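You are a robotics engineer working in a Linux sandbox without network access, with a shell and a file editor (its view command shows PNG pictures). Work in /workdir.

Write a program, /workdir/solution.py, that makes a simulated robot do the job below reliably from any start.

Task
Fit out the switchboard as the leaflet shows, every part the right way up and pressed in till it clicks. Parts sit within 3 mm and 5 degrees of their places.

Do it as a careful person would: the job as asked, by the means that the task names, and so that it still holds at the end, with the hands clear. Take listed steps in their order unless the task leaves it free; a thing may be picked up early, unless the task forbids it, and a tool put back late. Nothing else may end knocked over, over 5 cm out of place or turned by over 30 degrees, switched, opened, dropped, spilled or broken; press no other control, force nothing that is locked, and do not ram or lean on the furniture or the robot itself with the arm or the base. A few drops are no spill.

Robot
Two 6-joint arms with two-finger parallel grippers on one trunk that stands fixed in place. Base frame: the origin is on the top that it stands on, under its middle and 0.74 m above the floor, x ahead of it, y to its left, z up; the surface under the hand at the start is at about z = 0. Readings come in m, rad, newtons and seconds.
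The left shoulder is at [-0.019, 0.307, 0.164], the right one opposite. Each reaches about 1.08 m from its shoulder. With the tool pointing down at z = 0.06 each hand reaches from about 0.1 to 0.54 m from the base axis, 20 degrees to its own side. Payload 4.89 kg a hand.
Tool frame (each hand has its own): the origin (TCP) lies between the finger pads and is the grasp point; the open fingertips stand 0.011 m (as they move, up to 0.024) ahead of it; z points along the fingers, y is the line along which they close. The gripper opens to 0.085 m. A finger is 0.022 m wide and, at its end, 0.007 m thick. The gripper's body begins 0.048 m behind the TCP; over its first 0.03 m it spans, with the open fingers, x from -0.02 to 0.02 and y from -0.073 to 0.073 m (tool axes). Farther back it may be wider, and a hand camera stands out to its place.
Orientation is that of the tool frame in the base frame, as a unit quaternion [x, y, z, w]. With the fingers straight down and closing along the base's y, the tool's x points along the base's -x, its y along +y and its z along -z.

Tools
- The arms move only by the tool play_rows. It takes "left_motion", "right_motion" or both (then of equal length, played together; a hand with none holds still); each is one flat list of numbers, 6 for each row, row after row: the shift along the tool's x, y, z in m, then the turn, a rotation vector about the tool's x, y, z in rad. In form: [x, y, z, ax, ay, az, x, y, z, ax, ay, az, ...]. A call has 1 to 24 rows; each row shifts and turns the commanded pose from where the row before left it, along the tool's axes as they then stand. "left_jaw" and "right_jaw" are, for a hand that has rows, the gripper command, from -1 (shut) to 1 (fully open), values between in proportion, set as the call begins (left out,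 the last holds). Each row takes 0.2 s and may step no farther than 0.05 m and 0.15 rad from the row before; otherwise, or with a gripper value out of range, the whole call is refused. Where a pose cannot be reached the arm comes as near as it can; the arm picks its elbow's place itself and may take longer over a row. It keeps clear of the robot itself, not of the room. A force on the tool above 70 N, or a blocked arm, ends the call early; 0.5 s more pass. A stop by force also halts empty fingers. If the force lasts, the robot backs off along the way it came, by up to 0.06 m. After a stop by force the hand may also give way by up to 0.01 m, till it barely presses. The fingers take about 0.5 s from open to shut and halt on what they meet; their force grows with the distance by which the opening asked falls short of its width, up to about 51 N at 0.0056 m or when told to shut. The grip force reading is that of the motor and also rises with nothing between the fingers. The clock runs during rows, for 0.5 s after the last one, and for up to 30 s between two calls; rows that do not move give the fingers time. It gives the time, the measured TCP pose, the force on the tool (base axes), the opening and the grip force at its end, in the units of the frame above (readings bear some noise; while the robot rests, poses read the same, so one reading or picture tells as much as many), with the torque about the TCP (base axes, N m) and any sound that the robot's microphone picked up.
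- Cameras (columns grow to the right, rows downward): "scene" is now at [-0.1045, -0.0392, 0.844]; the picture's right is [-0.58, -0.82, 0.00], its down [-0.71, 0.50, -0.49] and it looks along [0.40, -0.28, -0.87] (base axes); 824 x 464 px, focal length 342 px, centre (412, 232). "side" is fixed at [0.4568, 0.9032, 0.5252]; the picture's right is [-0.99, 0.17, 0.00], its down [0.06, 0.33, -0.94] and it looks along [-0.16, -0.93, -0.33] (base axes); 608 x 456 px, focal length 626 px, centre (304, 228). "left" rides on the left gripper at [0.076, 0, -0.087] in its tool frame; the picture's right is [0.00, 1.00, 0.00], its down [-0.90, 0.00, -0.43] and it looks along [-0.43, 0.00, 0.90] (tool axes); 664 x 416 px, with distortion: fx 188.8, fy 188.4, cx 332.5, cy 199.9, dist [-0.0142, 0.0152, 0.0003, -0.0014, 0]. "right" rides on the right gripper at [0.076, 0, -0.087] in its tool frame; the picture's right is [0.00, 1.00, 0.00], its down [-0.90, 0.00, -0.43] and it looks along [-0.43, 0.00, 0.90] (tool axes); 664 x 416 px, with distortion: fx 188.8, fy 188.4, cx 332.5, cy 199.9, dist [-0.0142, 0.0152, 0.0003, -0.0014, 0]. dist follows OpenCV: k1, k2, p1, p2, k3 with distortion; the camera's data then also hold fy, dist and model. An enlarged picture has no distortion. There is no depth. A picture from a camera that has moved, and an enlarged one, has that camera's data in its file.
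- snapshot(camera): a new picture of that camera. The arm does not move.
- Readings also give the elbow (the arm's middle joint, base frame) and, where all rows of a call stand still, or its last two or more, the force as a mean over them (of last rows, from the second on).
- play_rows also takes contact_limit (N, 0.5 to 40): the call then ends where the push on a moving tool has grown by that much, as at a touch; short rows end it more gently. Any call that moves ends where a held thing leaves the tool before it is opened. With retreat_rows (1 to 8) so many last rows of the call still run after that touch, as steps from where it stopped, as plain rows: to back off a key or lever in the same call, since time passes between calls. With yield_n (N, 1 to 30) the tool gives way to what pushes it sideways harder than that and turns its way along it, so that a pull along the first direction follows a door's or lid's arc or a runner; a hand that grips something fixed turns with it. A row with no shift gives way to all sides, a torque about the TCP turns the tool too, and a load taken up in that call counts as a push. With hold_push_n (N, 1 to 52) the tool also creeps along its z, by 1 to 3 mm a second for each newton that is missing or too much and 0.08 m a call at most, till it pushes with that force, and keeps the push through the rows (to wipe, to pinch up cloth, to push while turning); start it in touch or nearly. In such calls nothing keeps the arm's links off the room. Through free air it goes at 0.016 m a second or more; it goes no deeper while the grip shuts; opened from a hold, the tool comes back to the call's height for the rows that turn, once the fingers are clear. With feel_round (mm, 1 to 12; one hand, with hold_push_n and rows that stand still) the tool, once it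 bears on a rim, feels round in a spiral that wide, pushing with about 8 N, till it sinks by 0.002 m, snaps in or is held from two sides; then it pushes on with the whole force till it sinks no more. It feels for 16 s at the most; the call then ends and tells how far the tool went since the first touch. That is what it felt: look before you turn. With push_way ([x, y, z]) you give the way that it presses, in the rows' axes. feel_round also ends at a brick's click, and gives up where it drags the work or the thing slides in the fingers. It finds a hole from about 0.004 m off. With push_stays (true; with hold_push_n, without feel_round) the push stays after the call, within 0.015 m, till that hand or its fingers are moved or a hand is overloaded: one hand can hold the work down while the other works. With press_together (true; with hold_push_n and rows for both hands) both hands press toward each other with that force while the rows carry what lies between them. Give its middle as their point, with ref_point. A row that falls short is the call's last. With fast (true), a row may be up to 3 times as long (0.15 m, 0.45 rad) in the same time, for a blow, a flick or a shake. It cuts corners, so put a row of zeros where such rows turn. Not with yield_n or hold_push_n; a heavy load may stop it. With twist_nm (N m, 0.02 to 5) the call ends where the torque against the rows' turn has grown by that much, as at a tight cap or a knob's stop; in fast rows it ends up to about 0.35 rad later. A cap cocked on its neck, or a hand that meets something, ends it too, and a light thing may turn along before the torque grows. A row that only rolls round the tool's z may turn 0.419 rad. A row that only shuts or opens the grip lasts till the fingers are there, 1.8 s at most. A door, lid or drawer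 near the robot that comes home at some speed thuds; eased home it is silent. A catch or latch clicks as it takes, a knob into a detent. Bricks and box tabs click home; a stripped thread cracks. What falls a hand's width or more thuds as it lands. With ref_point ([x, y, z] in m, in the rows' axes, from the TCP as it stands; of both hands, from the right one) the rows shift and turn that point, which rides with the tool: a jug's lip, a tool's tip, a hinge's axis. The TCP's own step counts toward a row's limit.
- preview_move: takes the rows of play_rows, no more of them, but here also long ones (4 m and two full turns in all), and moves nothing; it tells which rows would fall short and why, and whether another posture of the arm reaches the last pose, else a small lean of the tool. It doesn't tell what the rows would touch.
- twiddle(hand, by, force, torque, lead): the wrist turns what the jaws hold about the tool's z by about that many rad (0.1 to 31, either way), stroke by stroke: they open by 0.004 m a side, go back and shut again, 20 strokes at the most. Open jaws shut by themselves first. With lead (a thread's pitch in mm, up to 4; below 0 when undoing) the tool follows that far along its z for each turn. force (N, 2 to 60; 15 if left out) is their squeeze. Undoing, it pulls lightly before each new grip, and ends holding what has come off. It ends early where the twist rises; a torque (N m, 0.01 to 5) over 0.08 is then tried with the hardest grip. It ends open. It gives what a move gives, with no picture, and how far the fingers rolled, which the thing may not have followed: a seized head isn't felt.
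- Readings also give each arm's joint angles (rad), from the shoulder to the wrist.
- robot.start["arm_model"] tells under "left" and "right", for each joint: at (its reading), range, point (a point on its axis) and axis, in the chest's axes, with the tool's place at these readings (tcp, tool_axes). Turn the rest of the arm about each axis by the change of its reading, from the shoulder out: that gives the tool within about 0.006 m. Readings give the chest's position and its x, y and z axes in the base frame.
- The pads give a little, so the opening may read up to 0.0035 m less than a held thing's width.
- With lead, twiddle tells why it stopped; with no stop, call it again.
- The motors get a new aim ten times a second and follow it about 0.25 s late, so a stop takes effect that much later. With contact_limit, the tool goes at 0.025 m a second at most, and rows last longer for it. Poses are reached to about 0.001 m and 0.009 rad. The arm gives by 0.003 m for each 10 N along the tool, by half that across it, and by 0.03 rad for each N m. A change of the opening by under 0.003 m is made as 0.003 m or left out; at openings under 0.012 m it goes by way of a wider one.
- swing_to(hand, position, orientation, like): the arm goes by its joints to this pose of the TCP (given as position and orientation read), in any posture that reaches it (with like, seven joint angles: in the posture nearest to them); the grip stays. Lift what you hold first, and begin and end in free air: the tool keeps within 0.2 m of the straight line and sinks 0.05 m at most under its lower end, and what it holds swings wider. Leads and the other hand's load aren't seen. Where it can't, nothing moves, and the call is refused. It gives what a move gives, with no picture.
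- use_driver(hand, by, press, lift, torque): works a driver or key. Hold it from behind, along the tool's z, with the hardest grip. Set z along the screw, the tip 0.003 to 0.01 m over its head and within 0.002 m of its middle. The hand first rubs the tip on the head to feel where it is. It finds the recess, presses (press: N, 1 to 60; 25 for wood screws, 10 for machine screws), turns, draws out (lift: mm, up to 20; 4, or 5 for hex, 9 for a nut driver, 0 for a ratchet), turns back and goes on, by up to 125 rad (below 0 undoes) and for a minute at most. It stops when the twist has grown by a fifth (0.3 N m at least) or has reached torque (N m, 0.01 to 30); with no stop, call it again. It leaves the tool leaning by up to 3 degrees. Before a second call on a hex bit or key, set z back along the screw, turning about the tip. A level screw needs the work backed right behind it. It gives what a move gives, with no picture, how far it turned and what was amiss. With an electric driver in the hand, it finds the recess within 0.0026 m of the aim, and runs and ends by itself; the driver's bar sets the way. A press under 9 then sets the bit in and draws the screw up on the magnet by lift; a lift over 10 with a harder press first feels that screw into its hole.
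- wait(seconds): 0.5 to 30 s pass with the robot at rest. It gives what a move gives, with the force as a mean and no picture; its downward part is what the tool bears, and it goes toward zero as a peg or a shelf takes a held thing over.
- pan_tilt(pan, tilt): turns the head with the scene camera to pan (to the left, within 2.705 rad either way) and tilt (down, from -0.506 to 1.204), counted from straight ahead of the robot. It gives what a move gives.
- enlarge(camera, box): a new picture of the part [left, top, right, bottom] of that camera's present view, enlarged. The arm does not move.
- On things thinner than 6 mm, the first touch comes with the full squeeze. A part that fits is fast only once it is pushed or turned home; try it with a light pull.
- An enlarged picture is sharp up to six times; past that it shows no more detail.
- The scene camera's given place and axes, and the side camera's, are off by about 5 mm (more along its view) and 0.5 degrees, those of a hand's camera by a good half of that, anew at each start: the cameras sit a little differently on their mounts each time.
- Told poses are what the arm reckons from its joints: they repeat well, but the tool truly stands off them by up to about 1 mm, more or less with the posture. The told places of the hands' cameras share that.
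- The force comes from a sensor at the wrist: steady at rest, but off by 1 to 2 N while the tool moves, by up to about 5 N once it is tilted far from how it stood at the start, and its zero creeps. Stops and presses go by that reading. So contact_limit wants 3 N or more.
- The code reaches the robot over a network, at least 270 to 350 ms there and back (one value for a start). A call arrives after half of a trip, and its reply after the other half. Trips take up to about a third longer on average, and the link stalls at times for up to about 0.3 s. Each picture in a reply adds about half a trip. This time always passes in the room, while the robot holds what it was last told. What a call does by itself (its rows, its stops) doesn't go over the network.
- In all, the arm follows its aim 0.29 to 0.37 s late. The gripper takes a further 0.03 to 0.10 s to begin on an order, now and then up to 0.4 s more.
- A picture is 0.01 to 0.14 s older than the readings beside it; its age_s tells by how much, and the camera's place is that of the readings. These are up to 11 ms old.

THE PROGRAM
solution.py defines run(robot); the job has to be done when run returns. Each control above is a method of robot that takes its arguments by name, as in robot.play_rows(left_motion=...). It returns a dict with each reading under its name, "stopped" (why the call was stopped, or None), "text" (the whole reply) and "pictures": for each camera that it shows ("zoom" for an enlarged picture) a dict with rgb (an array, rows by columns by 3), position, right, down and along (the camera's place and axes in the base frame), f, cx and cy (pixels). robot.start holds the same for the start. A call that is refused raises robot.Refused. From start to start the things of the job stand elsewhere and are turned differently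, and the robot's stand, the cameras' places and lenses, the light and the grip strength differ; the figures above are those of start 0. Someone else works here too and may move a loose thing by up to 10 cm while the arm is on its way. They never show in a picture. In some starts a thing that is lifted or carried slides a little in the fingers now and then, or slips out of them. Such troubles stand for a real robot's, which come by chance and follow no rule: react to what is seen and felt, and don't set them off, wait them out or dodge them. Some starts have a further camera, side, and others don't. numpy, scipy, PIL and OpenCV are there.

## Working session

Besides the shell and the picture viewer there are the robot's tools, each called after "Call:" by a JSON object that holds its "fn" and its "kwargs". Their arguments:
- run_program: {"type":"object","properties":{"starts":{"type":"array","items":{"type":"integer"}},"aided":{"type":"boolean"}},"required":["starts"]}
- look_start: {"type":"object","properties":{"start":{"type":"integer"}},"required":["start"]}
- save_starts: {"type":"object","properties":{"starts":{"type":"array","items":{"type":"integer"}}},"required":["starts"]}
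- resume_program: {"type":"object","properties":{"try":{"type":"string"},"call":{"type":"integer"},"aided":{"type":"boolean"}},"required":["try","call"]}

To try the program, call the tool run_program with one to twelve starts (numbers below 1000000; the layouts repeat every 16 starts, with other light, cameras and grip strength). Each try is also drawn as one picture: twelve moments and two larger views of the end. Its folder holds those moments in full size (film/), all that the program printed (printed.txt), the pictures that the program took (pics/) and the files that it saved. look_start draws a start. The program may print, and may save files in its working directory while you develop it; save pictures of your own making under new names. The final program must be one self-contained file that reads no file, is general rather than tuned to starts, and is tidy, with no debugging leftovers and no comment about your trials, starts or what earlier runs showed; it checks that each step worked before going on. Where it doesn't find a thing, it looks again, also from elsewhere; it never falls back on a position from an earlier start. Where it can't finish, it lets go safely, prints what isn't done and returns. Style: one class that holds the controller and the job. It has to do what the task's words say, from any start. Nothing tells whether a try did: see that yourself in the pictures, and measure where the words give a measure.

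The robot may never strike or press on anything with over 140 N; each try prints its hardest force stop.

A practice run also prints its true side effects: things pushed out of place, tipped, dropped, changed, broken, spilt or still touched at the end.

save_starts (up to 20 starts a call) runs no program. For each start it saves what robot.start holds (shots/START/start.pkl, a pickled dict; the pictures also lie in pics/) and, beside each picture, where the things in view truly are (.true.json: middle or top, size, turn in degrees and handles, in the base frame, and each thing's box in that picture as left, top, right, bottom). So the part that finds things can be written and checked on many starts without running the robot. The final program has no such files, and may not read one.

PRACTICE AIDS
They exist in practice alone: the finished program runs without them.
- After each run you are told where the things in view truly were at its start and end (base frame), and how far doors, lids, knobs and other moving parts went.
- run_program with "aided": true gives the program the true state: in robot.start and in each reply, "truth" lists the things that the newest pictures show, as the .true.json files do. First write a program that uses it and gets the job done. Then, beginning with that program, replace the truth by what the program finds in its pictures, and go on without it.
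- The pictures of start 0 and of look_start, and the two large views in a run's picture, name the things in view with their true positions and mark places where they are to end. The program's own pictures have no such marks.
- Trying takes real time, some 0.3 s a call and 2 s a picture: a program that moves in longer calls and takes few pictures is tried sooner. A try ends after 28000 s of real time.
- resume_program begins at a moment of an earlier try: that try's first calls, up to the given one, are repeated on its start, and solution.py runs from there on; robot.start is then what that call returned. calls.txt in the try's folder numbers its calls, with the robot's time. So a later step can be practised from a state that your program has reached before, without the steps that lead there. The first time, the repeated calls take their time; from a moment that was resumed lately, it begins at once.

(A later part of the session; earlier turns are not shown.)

```bash
cd /workdir/dev; cat detect.py; cat devtools.py full.py main.py d2.py build.sh sv.py lib2.py ed.py lg.sh ctx.sh s9.py
```

```text
# ---------------------------------------------------------- finding things

SHIFT_X, SHIFT_Y, SHIFT_Z, TURN_X, TURN_Y, TURN_Z = np.eye(6)
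WORK_AREA = np.array([(0.0, -1.1), (0.62, 0.2)])
LEAST_MERIT = 0.2
LEAST_EVIDENCE = 0.58
REST_Y, REST_TOP = 114, 21.6


def log_colours(image):
    logs = np.log(image + 6)
    return np.dstack([logs.mean(-1), logs[..., 0] - logs[..., 1], logs[..., 2] - logs[..., 1]])


def pixel_grid(view):
    return np.dstack(np.meshgrid(*map(np.arange, view.image.shape[1::-1])))


def table_tint(views):
    """The commonest tint on the work area, which is the table's."""
    tints = []
    for view in views:
        ground = back_project(view, pixel_grid(view), 0)[..., :2]
        inside = ((ground > WORK_AREA[0]) & (ground < WORK_AREA[1])).all(-1)
        tints.append(cv2.GaussianBlur(log_colours(view.image), (0, 0), 2)[inside][::5, 1:])
    counts, *steps = np.histogram2d(*np.vstack(tints).T, bins=120, range=[(-0.6, 0.6)] * 2)
    peak = np.unravel_index(cv2.GaussianBlur(counts, (0, 0), 1.5).argmax(), counts.shape)
    return np.array([step[index] + 0.005 for step, index in zip(steps, peak)])


def table_mask(view, tint, tolerance):
    tints = cv2.GaussianBlur(log_colours(view.image), (0, 0), 2.1)[..., 1:]
    return (np.linalg.norm(tints - tint, axis=-1) < tolerance).astype(np.float32)


def find_leaflet(views, tint):
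    """A staircase of blocks round the leaflet, which leans back from the line where it begins to hide the table."""
    xs, ys = np.arange(0.4, 0.57, 0.004), np.arange(-0.85, 0.05, 0.004)
    ground = np.dstack([*np.meshgrid(xs, ys), np.zeros((len(ys), len(xs)))])
    bare = sum(cv2.remap(table_mask(view, tint, 0.08), project(view, ground).astype(np.float32), None, cv2.INTER_LINEAR)
               for view in views)
    hiding = cv2.medianBlur((bare < 0.5).astype(np.uint8), 5)
    depth = np.cumprod(hiding[:, ::-1], 1).sum(1)
    rows = np.nonzero(depth > 3)[0]
    rows = max(np.split(rows, np.nonzero(np.diff(rows) > 3)[0] + 1), key=len)
    if len(rows) < 40:
        return []
    dx, dy, x, y = cv2.fitLine(np.c_[xs[-depth[rows]], ys[rows]], cv2.DIST_L1, 0, 1e-5, 1e-3)[:, 0]
    middle, length = ys[rows].mean(), np.ptp(ys[rows]) / MM + 20
    pose = flat(x + dx / dy * (middle - y), middle, 0, -np.arctan(dx / dy))
    return [(pose, np.array([block(145 + 0.55 * low, 0, 300, length, low, 1.6 * low + 40) for low in (0, 40, 100, 170)]))]


def paint_map(view, tint):
    """Each pixel's log colour, less that of the table near it."""
    colours, table = log_colours(cv2.GaussianBlur(view.image, (0, 0), 0.7)), table_mask(view, tint, 0.05)
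    sums = cv2.resize(np.dstack([colours[..., 0] * table, table]), None, fx=1 / 8, fy=1 / 8,
                      interpolation=cv2.INTER_AREA)
    sums = cv2.GaussianBlur(sums, (0, 0), 4) + 0.01 * sums.mean((0, 1)) + 1e-9
    brightness = cv2.resize(sums[..., 0] / sums[..., 1], table.shape[::-1])
    return (colours - np.dstack([brightness, np.broadcast_to(tint, (*table.shape, 2))])).astype(np.float32)


def paint_share(paints, name):
    """For each pixel, the odds that it shows this paint rather than the table or anything else."""
    paint = np.array(PAINTS[name], np.float32)
    chroma = 0.06 + 0.25 * np.linalg.norm(paint[1:] - PAINTS['grey'][1:])
    own = np.exp(-0.5 * (((paints - paint) / (0.25, chroma, chroma)) ** 2).sum(-1))
    table = np.exp(-0.5 * ((paints / (0.3, 0.05, 0.05)) ** 2).sum(-1))
    return (own / (own + table + 0.08)).astype(np.float32)


def fill(canvas, corners, value):
    cv2.fillPoly(canvas, [np.rint(corners * 16).astype(np.int32)], value, cv2.LINE_8, 4)


def stencil(kind, yaw, pitch):
    """Weights that reward the face's paint on the face, and fine it around the face and in its windows."""
    half = int(np.hypot(*kind.size[:2]) / 2 / pitch) + 5
    face, plain = np.zeros((2, 6 * half + 3, 6 * half + 3), np.float32)
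    turn = flat(0, 0, 0, yaw)
    for index, mark in enumerate(kind.marks):
        corners = apply(turn, mark.corners)[:, :2] * (3, -3) / pitch + 3 * half + 1
        if index == 0 or mark.paint == 'table':
            fill(face, corners, float(index == 0))
        fill(plain, corners, float(index == 0))
    ring = cv2.dilate(face, cv2.getStructuringElement(cv2.MORPH_ELLIPSE, (19, 19))) - face
    weights = plain / plain.sum() - ring / ring.sum()
    return 9 * cv2.resize(weights, (2 * half + 1,) * 2, interpolation=cv2.INTER_AREA)


def rough_places(view, paints, kind):
    """Upright poses at which the view shows this kind's outline in its paint, the likeliest first."""
    height = kind.marks[0].corners[0, 2] + (REST_TOP * MM if kind.family == 'plug' else 0)
    pitch = np.clip(kind.size[:2].max() / 30, 1.3 * MM, 4 * MM)
    ground = back_project(view, pixel_grid(view)[::15, ::15], height).reshape(-1, 3)[:, :2]
    low, high = np.maximum(ground.min(0), WORK_AREA[0]), np.minimum(ground.max(0), WORK_AREA[1])
    if (high - low < 10 * pitch).any():
        return []
    xs, ys = np.arange(low[0], high[0], pitch), np.arange(high[1], low[1], -pitch)
    pixels = project(view, np.dstack([*np.meshgrid(xs, ys), np.full((len(ys), len(xs)), height)]))
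    share = cv2.GaussianBlur(paint_share(paints, kind.marks[0].paint), (0, 0),
                             0.3 * pitch * view.f / (view.pose[2, 3] - height))
    share = cv2.remap(share, pixels.astype(np.float32), None, cv2.INTER_LINEAR)
    lopsided = len(kind.marks) > 1 and kind.turns == 2
    span = 1 if kind.family == 'knob' else 90 if kind.turns == 4 else 360 if lopsided else 180
    yaws = np.radians(np.arange(0, span, 10 if kind.size[0] < 0.1 else 5) - 90)
    scores = np.array([cv2.filter2D(share, -1, stencil(kind, yaw, pitch), borderType=cv2.BORDER_CONSTANT)
                       for yaw in yaws])
    best = scores.max(0)
    reach = int(kind.size[:2].min() / pitch) | 1
    rows, columns = np.nonzero((best > 0.27) & (best == cv2.dilate(best, np.ones((reach, reach)))))
    found = [Record(score=best[row, column],
                    pose=flat(xs[column], ys[row], height - kind.marks[0].corners[0, 2],
                              yaws[scores[:, row, column].argmax()]))
             for row, column in zip(rows, columns)]
    return sorted(found, key=lambda place: -place.score)


def likeness(view, kind, pose, solids=()):
    """How well the marks on a face agree with the picture, from -1 to 1; None if too little shows."""
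    outlines = [project(view, apply(pose, mark.corners)) for mark in kind.marks]
    size = np.array(view.image.shape[1::-1])
    low, high = (np.clip(bound, 0, size).astype(int) for bound in (outlines[0].min(0), outlines[0].max(0) + 1))
    if (high - low < 8).any():
        return None
    drawn = np.full((*(high - low)[::-1], 3), PAINTS[kind.marks[0].paint], np.float32)
    face = np.zeros(drawn.shape[:2], np.uint8)
    middle = kind.marks[0].corners.mean(0)
    inset = middle + (kind.marks[0].corners - middle) * (1 - 4.5 * MM / kind.size)
    fill(face, project(view, apply(pose, inset)) - low, 1)
    for mark, corners in zip(kind.marks[1:], outlines[1:]):
        fill(drawn, corners - low, PAINTS[mark.paint])
    rows, columns = np.nonzero(face)
    level = Record(**{**vars(view), 'pose': inverse(pose) @ view.pose})
    points = apply(pose, back_project(level, np.c_[columns, rows] + low, middle[2]))
    clear = ~hidden(points, view.pose[:3, 3], list(solids) + view.solids, MM)
    if clear.sum() < 0.4 * cv2.contourArea(outlines[0].astype(np.float32)):
        return None
    blur = max(1.0, 0.4 * MM * view.f / np.linalg.norm(pose[:3, 3] - view.pose[:3, 3]))
    seen = log_colours(view.image[low[1]:high[1], low[0]:high[0]])
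    pair = [cv2.GaussianBlur(image, (0, 0), sigma)[rows[clear], columns[clear]]
            for image, sigma in ((drawn, np.hypot(blur, 0.6)), (seen, 0.7 * blur))]
    slopes = np.c_[np.ones(clear.sum()), rows[clear], columns[clear]]
    pair = [(values - slopes @ np.linalg.lstsq(slopes, values, rcond=None)[0]).ravel() for values in pair]
    return float(unit(pair[0]) @ unit(pair[1]))


def shows_bore(view, kind, pose):
    """Whether a part that was fitted as standing is a knob on its head."""
    underside = Record(size=kind.size, marks=[kind.marks[0], dot('black', 0, 0, 16, KNOB_BORE)])
    return kind.family == 'knob' and (likeness(view, underside, pose) or 0) > 0.3


def evidence(view, kind, fit):
    """How much speaks for a fit: the share of its edges that show, and the marks on its face."""
    alike = likeness(view, kind, fit.pose) if len(kind.marks) > 1 else None
    return fit.support + max(alike or 0, 0) / 2 - shows_bore(view, kind, fit.pose)


def level_moves(kind, extent, turn):
    """Moves in a part's own plane, in steps that its edges can tell apart."""
    step = max(0.4 * MM, extent / 10)
    ranges = [(SHIFT_X, extent, step), (SHIFT_Y, extent, step)]
    if kind.family != 'knob':
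        ranges.append((TURN_Z, turn, max(2 * step / kind.size[:2].max(), turn / 6)))
    return move_grid(*ranges)


def fit_level(views, kind, pose, extent, turn, solids=(), lift=0.3 * MM):
    """Fit a part that lies level within this extent and turn of a pose."""
    for share in (1, 0.3) if extent > 3 * MM else (1,):
        pose = search_pose(views[0], kind, pose, solids, level_moves(kind, extent * share, turn * share))
    if lift > 0.5 * MM:
        moves = move_grid(*[(way, 2 * lift, 0.4 * MM) for way in (SHIFT_X, SHIFT_Y, SHIFT_Z)])
        pose = search_pose(views[0], kind, pose, solids, moves)
    spin = 1e-5 if kind.family == 'knob' else 0.05
    grain = max(1.0, 1.5e3 * np.linalg.norm(pose[:3, 3] - views[0].pose[:3, 3]) / views[0].f)
    return refine_pose(views, kind, pose, (3 * MM, 3 * MM, lift, 1e-4, 1e-4, spin), solids,
                       np.array([0.9, 0.6, 0.45, 0.4]) * grain)


def recognise(view, name, place):
    """Fit a kind at a rough place, turn it the way its marks lie and rate the result."""
    kind = KINDS[name]
    extent, turn = (3 * MM, 0.12) if kind.size[0] < 0.1 else (7 * MM, 0.06)
    fit = fit_level([view], kind, place.pose, extent, turn)
    alike = 0 if shows_bore(view, kind, fit.pose) else 0.7
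    if len(kind.marks) > 1:
        ways = [fit.pose @ flat(0, 0, 0, 2 * np.pi * way / kind.turns) for way in range(kind.turns)]
        rates = [likeness(view, kind, way) or 0 for way in ways]
        fit, alike = fit_level([view], kind, ways[np.argmax(rates)], extent / 3, turn / 3), max(rates)
    return Record(name=name, pose=fit.pose, merit=max(alike, 0) * np.sqrt(place.score * fit.support))


def footprint(thing, grow=0.0):
    size = KINDS[thing.name].size[:2] + 2 * grow
    return tuple(thing.pose[:2, 3] / MM), tuple(size / MM), np.degrees(yaw_of(thing.pose))


def overlap(first, second):
    return cv2.rotatedRectangleIntersection(first, second)[0] != cv2.INTERSECT_NONE


def find_things(views, tint, names, solids=()):
    """The things of this list of names that stand in the views and not behind the solids, the surest first."""
    found = []
    for view in views:
        paints = paint_map(view, tint)
        for name in set(names):
            kind = KINDS[name]
            places = [place for place in rough_places(view, paints, kind)
                      if not hidden(apply(place.pose, [kind.size * EZ]), view.pose[:3, 3], solids)[0]]
            most = names.count(name) + 3 * (kind.size[0] < 0.1)
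            found += [recognise(view, name, place) for place in places[:most]]
    kept, missing = [], list(names)
    for thing in sorted(found, key=lambda thing: -thing.merit):
        if thing.merit > LEAST_MERIT and thing.name in missing and not any(
                overlap(footprint(thing, -4 * MM), footprint(other, -4 * MM)) for other in kept):
            kept.append(thing)
            missing.remove(thing.name)
    return kept


import pickle, time, os
np.set_printoptions(precision=2, suppress=True, linewidth=250)
def dump_state(s):
    return {k: v for k, v in vars(s).items() if k not in ('robot', 'state', 'log', 'count')}
class Dev(SwitchboardFitter):
    def __init__(s, robot):
        s.log = open('log.txt', 'w'); s.count = 0; s.calls = 0
        class Counted:
            Refused = robot.Refused; start = robot.start
            def __getattr__(_, name):
                def call(**kw):
                    s.calls += 1
                    r = getattr(robot, name)(**kw)
                    if 'truth' in r: s.truth = r['truth']
                    return r
                return call
        super().__init__(Counted())
    def note(s, *w):
        print(f"[{s.calls} {s.state['time']:.0f}]", *[round(x, 2) if isinstance(x, float) and abs(x) > 0.2 else x for x in w], file=s.log, flush=True)
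    def show(s, tag, view, *items):
        s.count += 1
        raw = dict(vars(view)); raw['image'] = cv2.imencode('.png', np.clip(view.image, 0, 255).astype(np.uint8))[1]
        pickle.dump((raw, [(dict(vars(k)), p) for k, p in items]), open(f'v{s.calls:04d}_{s.count:03d}_{tag}.pkl', 'wb'))
    def save(s, tag):
        pickle.dump(dump_state(s), open(f'state_{tag}.pkl', 'wb')); s.note('SAVED', tag)
    def load(s, path):
        vars(s).update(pickle.load(open(path, 'rb')))
def run(robot):
    t = time.process_time(); s = Dev(robot); s.fit_out(); s.note('cpu', time.process_time() - t)


def run(robot):
    SwitchboardFitter(robot).fit_out()
class Dropper(Dev):
    """Dev only: lets go of parts on the way, to exercise the recovery."""
    todo = None
    def carry(s, target):
        if s.todo and s.held.chances > 0 and s.held.kind.family != 'plate':
            s.todo = None
            way = s.route_to(target @ inverse(s.held.pose)) or route(s.aim, target @ inverse(s.held.pose), s.travel_height(target @ inverse(s.held.pose)), 0.07)
            k = int(s.rng.integers(0, len(way) - 1))
            if k: s.play(way[:k])
            s.note('DROP', s.held.name, s.held_pose()[:3, 3] * 1e3)
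            s.play(way[k:k + 2], FULL_OPENING, may_stop=True); s.play([s.aim], 0, may_stop=True)
            raise RuntimeError('dropped on purpose')
        super().carry(target)
def run(robot):
    s = Dropper(robot); s.set_up(); s.rng = np.random.default_rng(int(abs(s.mount[0, 3]) * 1e8))
    chosen = {*s.rng.choice(range(1, 15), 2, replace=False), 16 + s.rng.integers(2), 18 + s.rng.integers(2)}
    try:
        for index, step in enumerate(s.steps):
            s.todo = index in chosen
            s.fit(step)
    except (RuntimeError, LookupError, robot.Refused) as e:
        s.note('GIVING UP', e)
    s.withdraw(); s.note('cpu', time.process_time(), 'fitted', len(s.fitted))
#!/bin/bash
# usage: build.sh [tail file]  -> solution.py   (no argument: the final program, without the dev hooks)
cd /workdir/dev
if [ -z "$1" ]; then cat core.py parts.py detect.py paths.py stray.py job.py main.py | grep -vE 'self\.(note|show|save)\(' > ../solution.py; else cat core.py parts.py detect.py paths.py stray.py job.py devtools.py $1 > ../solution.py; fi
python3 -m py_compile ../solution.py
# show saved views: sv.py rundir cols scale pattern...
from lib import *
def kind(k):
    k=Record(**k)
    if k.edges.shape[1]==14: k.edges=np.c_[k.edges,np.zeros(len(k.edges))]
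    return k
def render(f,over=True):
    raw,items=pickle.load(open(f,'rb'));v=Record(**raw);v.raw=cv2.imdecode(v.image,1);v.image=v.raw.astype(np.float32)
    img=np.clip((v.raw/max(np.percentile(v.raw,99.5),80))**0.75*255,0,255).astype(np.uint8)
    items=[(kind(k),p) for k,p in items]
    if over:
      for k,p in items: img=draw(v,k,p,[(q,o.inner) for o,q in items if o is not k],img=img,k=1)
    cv2.putText(img,os.path.basename(f)[:-4],(4,14),0,.5,(255,255,0))
    return img
def vload(f):
    raw,items=pickle.load(open(f,'rb'));v=Record(**raw);v.raw=cv2.imdecode(v.image,1);v.image=v.raw.astype(np.float32)
    return v,[(kind(k),p) for k,p in items]
if __name__=='__main__':
    d=glob.glob(f'/workdir/runs/{sys.argv[1]}*')[0]
    fs=[f for p in sys.argv[4:] for f in sorted(glob.glob(f'{d}/v*{p}*.pkl'))]
    mont([render(f,not os.environ.get('RAW')) for f in fs],'/workdir/tmp/a.png',int(sys.argv[2]),float(sys.argv[3]));print(len(fs))
from lib import *
exec(compile(open('/workdir/dev/job.py').read(),'job','exec'))
def offline(path):
    s=SwitchboardFitter.__new__(SwitchboardFitter);vars(s).update(pickle.load(open(glob.glob('/workdir/runs/'+path)[0],'rb')));return s
_offline=offline
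def offline(path):
    from sv import vload
    s=_offline(path);s.doubted=[]
    if not hasattr(s,'furniture'):
        d=os.path.dirname(glob.glob('/workdir/runs/'+path)[0]);s.furniture=[(s.box,RIGHT_WALL),*find_leaflet([vload(f)[0] for f in sorted(glob.glob(d+'/v*sweep.pkl'))[:5]],s.tint)]
    return s
def sub(path, old, new, count=1):
    t=open(path).read(); assert t.count(old)>=1,(path,old); assert count==0 or t.count(old)==count,(path,old,t.count(old)); open(path,'w').write(t.replace(old,new))
def between(path, start, end, new):
    t=open(path).read(); a=t.index(start); b=t.index(end,a+1); open(path,'w').write(t[:a]+new+t[b:])
#!/bin/bash
# lg.sh RUNGLOB [pattern]: the log without quiet moves
for d in /workdir/runs/$1; do echo "## $(basename $d)"; sed 's/miss \[[^]]*\]//; s/np.float64//g; s/  */ /g' $d/log.txt | grep -E "${2:-TROUBLE|staging|doubt|stock|cpu|preview|stopped|short}" | cut -c1-${3:-170}; done
ctx () 
{ 
    sed 's/np.float64//g; s/  */ /g' ../runs/$1/log.txt | grep -B${3:-4} -A${4:-0} -m${5:-1} -E "$2" | cut -c1-${6:-210};
    echo ---
}
from lib2 import *
from sv import vload
deg=lambda T:round(np.degrees(np.arccos(-T[2,2]))*np.sign(T[2,0]+1e-9))
def case(run,hunt,calls,name):
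    s=offline(f'{run}/state_hunt{hunt:04d}.pkl');s.setbacks=0;th=[]
    for c in calls:
        th.append(Record(name=name,pose=vload(sorted(glob.glob(f'/workdir/runs/{run}/v{c:04d}*odd.pkl'))[0])[1][0][1]))
    s.things+=th;return s,th
def why(s,t):
    print('thing',t.pose[:3,3]*1e3,t.pose[:3,2]);g=s.grips_on(t);print(' grips',[(x.label[:2],deg(t.pose@x.pose),round(column_margin(t.pose@x.pose)*1e3)) for x in g][:40])
    t0=time.time();o=list(islice(s.staging_options([t]),25));print(' options',len(o),'%.0fs'%(time.time()-t0),[(x.grip.label[:2]+x.grip.label[4:],deg(x.poses[0]),deg(x.poses[1]),round(column_margin(x.poses[0])*1e3),(x.spot[:3,3]*1e3).round().tolist(),round(x.spot[2,2])) for x in o[:3]])
if __name__=='__main__':
    s,th=case('031_start14',738,(760,769),'rocker switch')
    for t in th: why(s,t)
    h=[int(f[-8:-4]) for f in sorted(glob.glob('/workdir/runs/031_start10/state_hunt*'))];s,th=case('031_start10',max(x for x in h if x<886),(886,),'rocker switch');why(s,th[0])
```

```bash
cd /workdir/dev; . ./ctx.sh; sed 's/np.float64//g; s/  */ /g' ../runs/032_start6/log.txt | sed -n '/== 0/,/TROUBLE/p' | cut -c1-230 | head -50; echo; for r in 029 032 031; do for d in ../runs/${r}_*; do echo $(basename $d) $(sed 's/np.float64//g; s/  */ /g' $d/log.txt | sed -n '/== 0/,/== 1/p' | grep -E 'inserted|loose|pressed' | cut -c1-75 | head -3| tr '\n' ' '); done; done
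```

```text
[29 39] == 0 grid frame
[31 39] grip (270, 0, (0.0), (25.0))
[33 56] play 13 {'right_jaw': -0.22658823529411765} miss [-0.02 0.22 -0.87 0.03 -2. -1.08] F [-1.3, 0.6, -0.5] open 0.0332 
[34 56] pick grid frame [ 0.24 0.24 0.74 -0.01 0.01 0.82] 0.74 [0.91 0.67]
[35 60] play 2 {'contact_limit': 8} miss [-0.37 -0.08 0.17 -1.92 -4.04 -0.26] F [-0.9, 0.9, 0.0] open 0.0332 
[36 62] play 1 {'right_jaw': -1.0} miss [-0.37 -0.08 0.07 -1.92 -4.04 -0.26] F [-0.7, 0.9, 0.0] open 0.0236 
[37 63] play 2 {} miss [-0.57 -0.19 0.77 -1.92 -4.04 -0.26] F [-0.5, 1.0, -1.2] open 0.0236 
[38 63] held [-0.07 -0.03 0.19 -3.31 -0.87 0.93] 0.82 616
[39 65] play 1 {} miss [ 0.02 -0.13 -0.43 -1.92 -4.04 -0.26] F [-1.0, 0.4, -1.3] open 0.0236 
[40 66] play 1 {'contact_limit': 6} miss [-0.25 -1.16 -0.45 -1.14 -2.69 -2.23] F [-0.7, 0.3, -0.7] open 0.0236 
[41 66] held [-0.08 -0.02 0.19 -3.53 -0.93 0.49] 0.84 616
[42 68] play 1 {} miss [-0.06 0.44 -0.15 -1.09 -2.47 -1.79] F [-0.9, 0.7, -0.8] open 0.0236 
[43 77] play 5 {'contact_limit': 6} miss [-0.06 0.54 0.15 -1.09 -2.47 -1.79] F [-0.7, 1.2, -1.5] open 0.0236 
[44 77] held [-0.08 0.01 0.19 -2.24 -0.79 -0.19] 0.83 616
[45 79] play 1 {} miss [-0.85 0.12 0.13 -1.22 -3.76 -1.11] F [-0.7, 1.2, -1.2] open 0.0236 
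[46 82] play 2 {'contact_limit': 6} miss [-0.82 0.22 0.43 -1.22 -3.76 -1.11] F [-0.7, 0.9, -0.7] open 0.0236 
[47 83] play 1 {} miss [-0.82 0.12 0.31 -1.22 -3.76 -1.11] F [-1.0, 0.7, -0.9] open 0.0236 
[48 83] held [-0.08 0.04 0.19 -2.85 -0.75 0.11] 0.83 616
[48 83] anchor [0.25 0.21 0.23] [0.25 0.21 0.23] 0.84 89
[48 83] at [-70.35 12.9 24.83 0.71 1.43 1.48]
[49 85] play 2 {} miss [ 0.52 0.39 0.34 -3.22 -3.76 -1.1 ] F [0.3, 1.0, -0.6] open 0.0236 
[50 88] play 12 {'contact_limit': 6} miss [ 0.01 -0.61 -2.6 -1.2 10.24 -3.1 ] F [0.8, 2.6, 4.8] open 0.0236 
[50 88] inserted 1.5 gap 1.5
[51 90] play 1 {'right_jaw': -0.3442352941176471} miss [ 0.21 -0.61 -2.3 -1.2 10.24 -3.1 ] F [-0.3, 0.5, 0.7] open 0.0284 
[52 92] play 1 {} miss [ 0.52 -0.31 -0.33 -1.22 -1.76 -3.11] F [-0.6, 0.5, -0.1] open 0.0284 
[54 94] play 2 {'right_jaw': 1.0} miss [ 0.56 -0.82 -0.52 -4. -1.99 -3.3 ] F [-0.3, 0.8, 0.3] open 0.0848 
[55 94] anchor [-0.29 0. 0.05] [-0.04 0.21 0.28] 0.38 57
[55 94] loose [ 0.4 -0.38 2.85 -49. 14.23 8.69] [0.48 0.43 0.48 0.27 0.27 0.28 0.21] 0.51
[55 94] TROUBLE it is not at its seat
[55 94] == 0 grid frame
[56 96] play 1 {} miss [-0.35 -0.01 -0.16 -4.01 -3.99 -3.3 ] F [-0.3, 0.7, 0.3] open 0.0848 
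[57 97] play 1 {'right_jaw': 1.0} miss [-0.35 -0.01 -0.16 -4.01 -3.99 -3.3 ] F [-0.2, 0.7, 0.2] open 0.0848 
[58 98] play 1 {} miss [-0.35 -0.01 -0.16 -4.01 -3.99 -3.3 ] F [0.1, 0.9, 0.2] open 0.0848 
[60 102] play 12 {'right_jaw': 1.0} miss [-1.11 -0.26 -0.78 -0. -2.83 -1.41] F [-0.7, 0.1, -1.2] open 0.0848 
[63 105] play 6 {'right_jaw': 1.0} miss [ 0.09 0.14 -0.08 5.66 -2.83 -0. ] F [-0.4, 1.3, -0.5] open 0.0848 
[66 108] play 5 {'right_jaw': 1.0} miss [ 0.69 -0.56 0.02 -1.41 -7.07 2.83] F [-0.5, 1.1, -0.5] open 0.0848 
[69 111] play 6 {'right_jaw': 1.0} miss [ 0.69 -0.36 0.32 1.41 -4.24 2.83] F [-0.2, 1.9, -0.4] open 0.0848 
[70 111] found grey socket [ 253.05 -861.15 0.01] -120 0.78
[70 111] found white socket [ 138.89 -783.14 0. ] -108 0.7
[70 111] found power switch [ 145.29 -697.49 -0.01] -102 0.69
[70 111] found rocker switch [ 102.16 -270.58 0.09] -123 0.68
[70 111] found cover plate [ 341.45 -684.19 0.41] -90 0.64
[70 111] found power switch [ 223.34 -699.54 -0.01] -94 0.64
[70 111] found pilot lamp [ 138.33 -609.07 0.04] -113 0.64
[70 111] found rocker switch [118.28 -68.73 0.05] -94 0.62
[70 111] found charging port [ 148.08 -140.63 -0. ] -101 0.57
[70 111] found bell push [131.22 -8.02 0.03] -99 0.56
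[70 111] found rocker switch [ 219.56 -742.4 0.01] -78 0.55
[70 111] found rocker switch [ 161.57 -524.26 0.02] -90 0.54
[70 111] found phone adaptor [ 384.84 -357.5 21.62] -90 0.43

029_start19 [38 86] inserted 1.5 gap 1.5 [42 90] loose [ 0.29 0.08 1.36 -0. 0.84 -2.11] [0.83 0.83 0.57 0.25 0.25 0. [47 101] pressed 0.1368939772782296 [-8.0, 1.4, 27.0] True
029_start33 [40 86] inserted 1.5 gap 1.5 [44 90] loose [ 0.09 0.46 1.36 -1.84 0.03 2.64] [0.83 0.83 0.38 0.37 0.19 0 [51 103] pressed -0.99 [-13.7, 5.3, 46.3] True
029_start36 [43 88] inserted 1.5 gap 1.5 [47 92] loose [ 0.29 -0.04 1.72 -1.44 0.65 0.14] [0.85 0.85 0.5 0.32 0.28 0 [53 104] pressed -0.88 [-8.2, 5.6, 36.9] True
029_start38 [38 86] inserted 1.3 gap 1.5 [42 90] loose [ 0.22 0.3 1.48 -0.36 1.46 -0.05] [0.84 0.84 0.41 0.36 0.26 0 [49 104] pressed -0.23 [-18.6, 4.6, 50.5] True
029_start40 [39 86] inserted 1.5 gap 1.5 [43 90] loose [ 0.02 0.13 1.38 -0.92 1.34 -0.27] [0.82 0.82 0.37 0.31 0.28 [49 102] pressed -0.02195840526611481 [-12.5, 7.7, 37.6] True
029_start41 [55 103] inserted 1.5 gap 1.5 [59 107] loose [ 0.48 -0.25 1.68 -0.2 2.92 0.62] [0.84 0.84 0.4 0.42 0.24 0 [64 117] pressed -0.49 [-7.3, 5.2, 23.4] True
029_start43 [38 84] inserted 1.5 gap 1.5 [42 88] loose [-0.07 0.48 1.02 -1.22 0.49 1.45] [0.81 0.81 0.37 0.31 0.23 0 [48 100] pressed -0.25 [-12.4, 3.5, 38.2] True
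029_start45 [51 121] inserted 1.97 gap 1.5 [55 126] loose [ 0.15 0.43 1.83 -0.66 1.77 -0.17] [0.81 0.81 0.36 0.34 0.28 [61 138] pressed 0.2 [-13.7, 5.0, 36.6] True
032_start11 [50 89] inserted 1.5 gap 1.5 [55 94] loose [ 0.31 -0.08 1.35 -1.9 0.05 1.28] [0.79 0.73 0.35 0.34 0.27 0 [62 106] pressed 4.7 [-7.2, 5.0, 35.7] True
032_start13 [50 92] inserted 1.5 gap 1.5 [55 97] loose [ 0.1 -0.23 1.16 -0.31 -0.3 -1.48] [0.83 0.53 0.47 0.3 0.21 0 [62 110] pressed 4.96 [-8.4, 5.1, 36.6] True
032_start2 [52 92] inserted 1.5 gap 1.5 [57 97] loose [ 0.48 -1.82 6.1 -67.54 1.64 -2.76] [0.52 0.86 0.51 0.31 0.37 [79 133] inserted 1.94 gap 1.5
032_start3 [50 93] inserted 1.5 gap 1.5 [55 98] loose [ 0.41 -0.08 1.42 0.04 0.56 0.19] [0.85 0.85 0.37 0.32 0.26 0 [62 110] pressed 3.88 [-7.5, 5.7, 32.5] True
032_start6 [50 88] inserted 1.5 gap 1.5 [55 94] loose [ 0.4 -0.38 2.85 -49. 14.23 8.69] [0.48 0.43 0.48 0.27 0.27 0
032_start8 [60 98] inserted 1.5 gap 1.5 [65 103] loose [ 0.47 -0.23 1.64 0.52 3.88 2.37] [0.83 0.83 0.36 0.34 0.24 [72 115] pressed 4.48 [-5.1, 6.6, 34.1] True
031_start0 [50 88] inserted 1.5 gap 1.5 [55 92] loose [ 0.22 -0.34 1.5 -1.05 0.87 -0.25] [0.84 0.84 0.37 0.29 0.23 [62 104] pressed 4.29 [-6.0, 4.9, 34.4] True
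031_start1 [50 91] inserted 2.78 gap 1.5 [55 96] loose [ 0.22 -0.35 1.5 -0.97 1.73 -2.05] [0.84 0.84 0.39 0.26 0.21 [61 106] pressed 5.27 [-4.3, 4.4, 26.3] True
031_start10 [50 93] inserted 1.5 gap 1.5 [55 97] loose [-0.17 -0.35 1.7 -0.37 1.79 1.62] [0.85 0.85 0.36 0.29 0.21 0 [62 110] pressed 4.3 [-6.4, 3.4, 35.4] True
031_start14 [54 91] inserted 1.5 gap 1.5 [59 95] loose [-0.16 0.12 1.16 -0.87 0.24 2.52] [0.81 0.81 0.32 0.28 0.24 0 [65 105] pressed 4.7 [-6.6, 1.4, 23.7] True
031_start5 [52 94] inserted 1.5 gap 1.5 [57 98] loose [-0.24 -0.31 1.49 0.17 1.39 -0.67] [0.82 0.82 0.47 0.3 0.22 0 [64 111] pressed 4.31 [-6.5, 2.9, 33.5] True
031_start7 [50 93] inserted 1.5 gap 1.5 [55 98] loose [-0.19 -0.24 1.44 -0.78 1.46 0.5 ] [0.8 0.8 0.35 0.29 0.21 0. [62 110] pressed 4.96 [-5.6, 6.1, 34.2] True
```

```bash
cd /workdir/dev; for r in 028 029 031 032; do for d in ../runs/${r}_*; do echo $(basename $d) $(sed 's/np.float64//g; s/  */ /g' $d/log.txt | sed -n '/== 0/,/inserted/p' | grep -E '\] (at|anchor) ' | tail -2 | cut -d' ' -f3- | cut -c1-60 | tr '\n' ' ') "|" $(sed 's/np.float64//g; s/  */ /g' $d/log.txt | sed -n '/== 0/,/== 1/p' | grep -B1 -m1 -E 'inserted' | head -1 | sed 's/.*miss//' | cut -c1-60) $(sed 's/np.float64//g; s/  */ /g' $d/log.txt | sed -n '/== 0/,/== 1/p' | grep -m1 -E 'loose' | cut -d' ' -f3-7); done; done
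```

```text
028_start17 anchor [-0.02 0.04 -0.06] [-0.16 0.01 0.05] 0.86 93 at [-70.61 12.05 25.25 -0.04 -0.2 0.83] | [ 0.09 0.11 -0.06 -3.48 -1.13 3.77] F [-0.2, 0.3, -0.5] ope loose [ 0.1 -0.05 1.62
028_start23 anchor [-0.01 -0.04 0. ] [-0.16 0.09 0.22] 0.81 92 at [-69.97 11.9 25.17 1.77 -1.92 1.32] | [ 0.17 0.15 -0.22 2.63 1.26 -0.2 ] F [-0.2, 0.1, -0.8] open loose [ 0.04 -0.02 1.47
028_start24 anchor [ 0.01 -0.03 0.21] [-0.24 0.21 -0.06] 0.79 92 at [-69.83 12.11 25.33 -0.02 -2.44 1.15] | [ 0.77 -0.42 -1.58 3.1 6.63 4.54] F [0.8, 0.6, 3.9] open 0. loose [ 0.55 -0.75 5.22
028_start25 anchor [-0.38 0.02 -0.32] [-0.38 0.02 -0.32] 0.79 88 at [-70.5 12.43 24.24 2.98 -0.81 -1.24] | [39 84] TEXT stopped in row 11 (right hand): the force on th loose [ 0.18 -0.68 5.37
028_start26 anchor [ 0.15 -0.22 -0. ] [-0.06 0. -0.02] 0.84 82 at [-70.73 12.01 24.68 0.14 4.65 -2. ] | [ 0.11 -0.8 -0.77 -1.2 -2.18 0.05] F [0.1, 0.1, -1.0] open loose [ 0.43 -0.07 1.59
028_start27 anchor [-0.24 0.07 -0.26] [-0.24 0.07 -0.26] 0.85 90 at [-69.78 11.88 25.29 1.28 -1.7 2.17] | [ 0.02 0.25 0.27 -1.99 -0.91 -1.29] F [0.7, 0.9, 0.4] open loose [-0.03 -0.25 1.25 -0.1
028_start28 anchor [ 0.06 -0.19 0.07] [ 0.2 -0.06 0.14] 0.85 92 at [-69.71 11.48 24.84 -0.13 -3.89 -2.37] | [-0.49 -0.16 -1.06 2.36 -2.62 0.09] F [0.1, -0.2, -0.7] ope loose [-0.14 -0.02 1.74 0.23
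028_start29 anchor [-0.33 0.06 -0.41] [-0.33 0.06 -0.41] 0.87 92 at [-70.05 12.08 24.81 3.53 0.18 0.14] | [ 0.26 -0.23 0.17 -0.92 -1.47 1.1 ] F [-0.3, 0.3, -1.0] ope loose [-0.01 -0.03 1.37 2.16
028_start30 anchor [-0.04 0.02 -0.34] [ 0.03 -0.01 0.06] 0.85 90 at [-70.21 12. 24.27 0.66 -3.38 0.11] | [-0.48 -0.36 -0.65 -2.64 1.45 1.1 ] F [0.2, 0.3, -0.4] open loose [ 0.22 0.08 1.41
028_start31 anchor [-0.11 0.12 -0.61] [-0.11 0.12 -0.61] 0.84 90 at [-70.02 12.59 24.44 2.27 0.09 -0.78] | [ 0.17 0.23 0.21 -0.14 1.42 2.79] F [-0.2, 0.2, -0.5] open loose [-0.37 0.17 1.27 1.25
028_start35 anchor [0.07 0.27 0.37] [0.07 0.27 0.37] 0.84 90 at [-70.84 12.26 25.53 1.54 2.72 1.17] | [-0.06 -0.24 -0.88 -0.98 -3.92 -0.85] F [-0.3, 0.8, -0.7] o loose [-0.06 0.09 1.7 0.82
028_start37 anchor [-0.12 -0.01 0.15] [-0.12 -0.01 0.15] 0.7 100 at [-70.29 12.13 24.63 1.11 1.05 -2.24] | [ 0.13 0.38 -0.78 -1.54 -1.86 2.24] F [0.1, 0.5, -0.7] open loose [ 0.11 -0.28 1.36
029_start19 anchor [ 0.08 -0.04 -0.12] [ 0.08 -0.04 -0.12] 0.83 94 at [-69.48 12.44 25.04 -0.55 -2.25 -2.12] | [ 0.2 -0.65 -0.53 1.45 -0.16 2.76] F [0.3, -0.1, -0.7] open loose [ 0.29 0.08 1.36
029_start33 anchor [0.1 0.1 0.05] [-0.12 0.21 -0.19] 0.79 95 at [-70.19 11.87 25.06 -0.48 -4.25 2.21] | [-0.41 -0.12 -1.27 0.97 0.73 -1.77] F [-0.1, 0.2, -0.9] ope loose [ 0.09 0.46 1.36
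029_start36 anchor [0.06 0.2 0.07] [-0.07 0.24 -0.07] 0.87 91 at [-69.9 11.72 24.55 4.56 -1.04 0.76] | [-0.35 0.33 -0.16 2.44 2.06 0.17] F [0.7, 0.0, 1.3] open 0. loose [ 0.29 -0.04 1.72
029_start38 anchor [-0.24 0.19 0.03] [-0.24 0.19 0.03] 0.86 97 at [-70.18 12.19 25.19 3.41 1.65 0.48] | [38 86] TEXT stopped in row 12 (right hand): the force on th loose [ 0.22 0.3 1.48
029_start40 anchor [-0.23 0.4 0.09] [-0.23 0.4 0.09] 0.79 95 at [-70.32 11.65 25.56 -0.45 -4.09 -0.7 ] | [-0.62 0.02 0.17 -1.09 0.54 2.59] F [-1.0, 1.2, 0.6] open 0 loose [ 0.02 0.13 1.38
029_start41 anchor [-0.15 0.13 -0.09] [0.12 0.19 0.04] 0.78 95 at [-70.1 12.03 25.04 -3.98 2.48 1.75] | [-0.18 -0.4 -0.3 2.7 -0.92 5.34] F [-0.2, 0.4, 0.5] open 0. loose [ 0.48 -0.25 1.68
029_start43 anchor [-0.44 0.11 -0.32] [-0.44 0.11 -0.32] 0.81 99 at [-69.84 12.06 25.14 0.31 -4.67 1.47] | [ 0.05 -0.18 0.37 0.83 0.88 -1.02] F [0.3, 0.2, -0.2] open loose [-0.07 0.48 1.02 -1.22
029_start45 anchor [-0.2 0.19 0.22] [-0.2 0.19 0.22] 0.83 107 at [-69.85 12.26 25.43 -2.01 -0.12 0.05] | [51 121] TEXT stopped in row 12 (right hand): the force on t loose [ 0.15 0.43 1.83
031_start0 anchor [ 0.01 -0. -0.16] [ 0.01 -0. -0.16] 0.79 87 at [-69.7 12.63 24.48 -3.66 -0.25 -0.36] | [ 0.18 0.12 -0.53 0.39 3.69 1.65] F [0.5, -0.1, 1.0] open 0 loose [ 0.22 -0.34 1.5
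031_start1 anchor [-0.12 0.23 -0.08] [-0.12 0.23 -0.08] 0.86 94 at [-70.25 12.37 25.01 -2.35 -2.08 -1.18] | [50 91] TEXT stopped in row 12 (right hand): the force on th loose [ 0.22 -0.35 1.5
031_start10 anchor [ 0.26 0.08 -0.07] [ 0.26 0.08 -0.07] 0.84 89 at [-69.54 12.79 25.35 3.64 1.5 1.47] | [ 0.14 0.41 -0.04 -0.42 -0.36 -1.92] F [1.1, -0.3, 0.6] ope loose [-0.17 -0.35 1.7 -0.37
031_start14 anchor [-0. -0.18 0.15] [-0.3 -0.19 0.09] 0.8 103 at [-69.62 11.37 24.41 4.57 0.85 1.99] | [-0.46 -0.06 -0.45 0.6 0.31 -1.49] F [-0.4, -0.6, -0.5] ope loose [-0.16 0.12 1.16 -0.87
031_start5 anchor [0.06 0.03 0.05] [0.16 0.19 0.07] 0.77 102 at [-69.74 12.43 25.51 -2.39 -2.92 0.12] | [ 0.12 -0.08 -0.14 -0.06 -0.85 3.99] F [-0.1, 0.0, -0.1] op loose [-0.24 -0.31 1.49 0.17
031_start7 anchor [-0.05 -0.13 0.29] [-0.05 -0.13 0.29] 0.77 98 at [-69.3 12.47 24.75 -0.29 -3.6 0.7 ] | [ 0.49 0.24 -1.2 3.25 -1.38 -0.82] F [0.1, 0.2, -0.7] open loose [-0.19 -0.24 1.44 -0.78
032_start11 anchor [-0.24 -0.19 0.13] [-0.24 -0.19 0.13] 0.77 100 at [-69.36 12.11 25.36 0.75 0.21 2.44] | [-0.25 -0.19 0.11 0.04 -1.68 -3.22] F [-0.3, 1.2, 0.9] open loose [ 0.31 -0.08 1.35
032_start13 anchor [-0.09 -0.21 -0.38] [-0.09 -0.21 -0.38] 0.84 89 at [-69.9 13.09 24.89 2.48 -0.16 -0.75] | [-0.05 -0.07 -0.25 0.17 -2.6 -0.31] F [-0.2, 0.6, -0.1] ope loose [ 0.1 -0.23 1.16
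032_start2 anchor [ 0.69 -0.01 -0.17] [-0.14 0.25 0.1 ] 0.71 98 at [-70.11 13.18 25.06 -5.59 0.81 -2.09] | [-0.04 -0.22 -2.12 2.1 9.22 0.89] F [2.0, 0.9, 3.7] open 0. loose [ 0.48 -1.82 6.1
032_start3 anchor [ 0.31 0.03 -0.07] [ 0.31 0.03 -0.07] 0.79 100 at [-69.64 12.76 24.55 -0.55 -2.26 1.15] | [ 0.38 -0.41 -0.97 2.4 -0.98 -1.07] F [-0.9, 0.4, -1.3] ope loose [ 0.41 -0.08 1.42
032_start6 anchor [0.25 0.21 0.23] [0.25 0.21 0.23] 0.84 89 at [-70.35 12.9 24.83 0.71 1.43 1.48] | [ 0.01 -0.61 -2.6 -1.2 10.24 -3.1 ] F [0.8, 2.6, 4.8] open loose [ 0.4 -0.38 2.85
032_start8 anchor [-0.07 0.08 -0.26] [ 0.39 0.25 -0.21] 0.86 89 at [-70.36 12.06 25.16 0.52 -0.03 2.43] | [-0.45 -1.02 -0.28 -1.86 2.1 -0.56] F [0.4, -0.5, 2.3] open loose [ 0.47 -0.23 1.64
```

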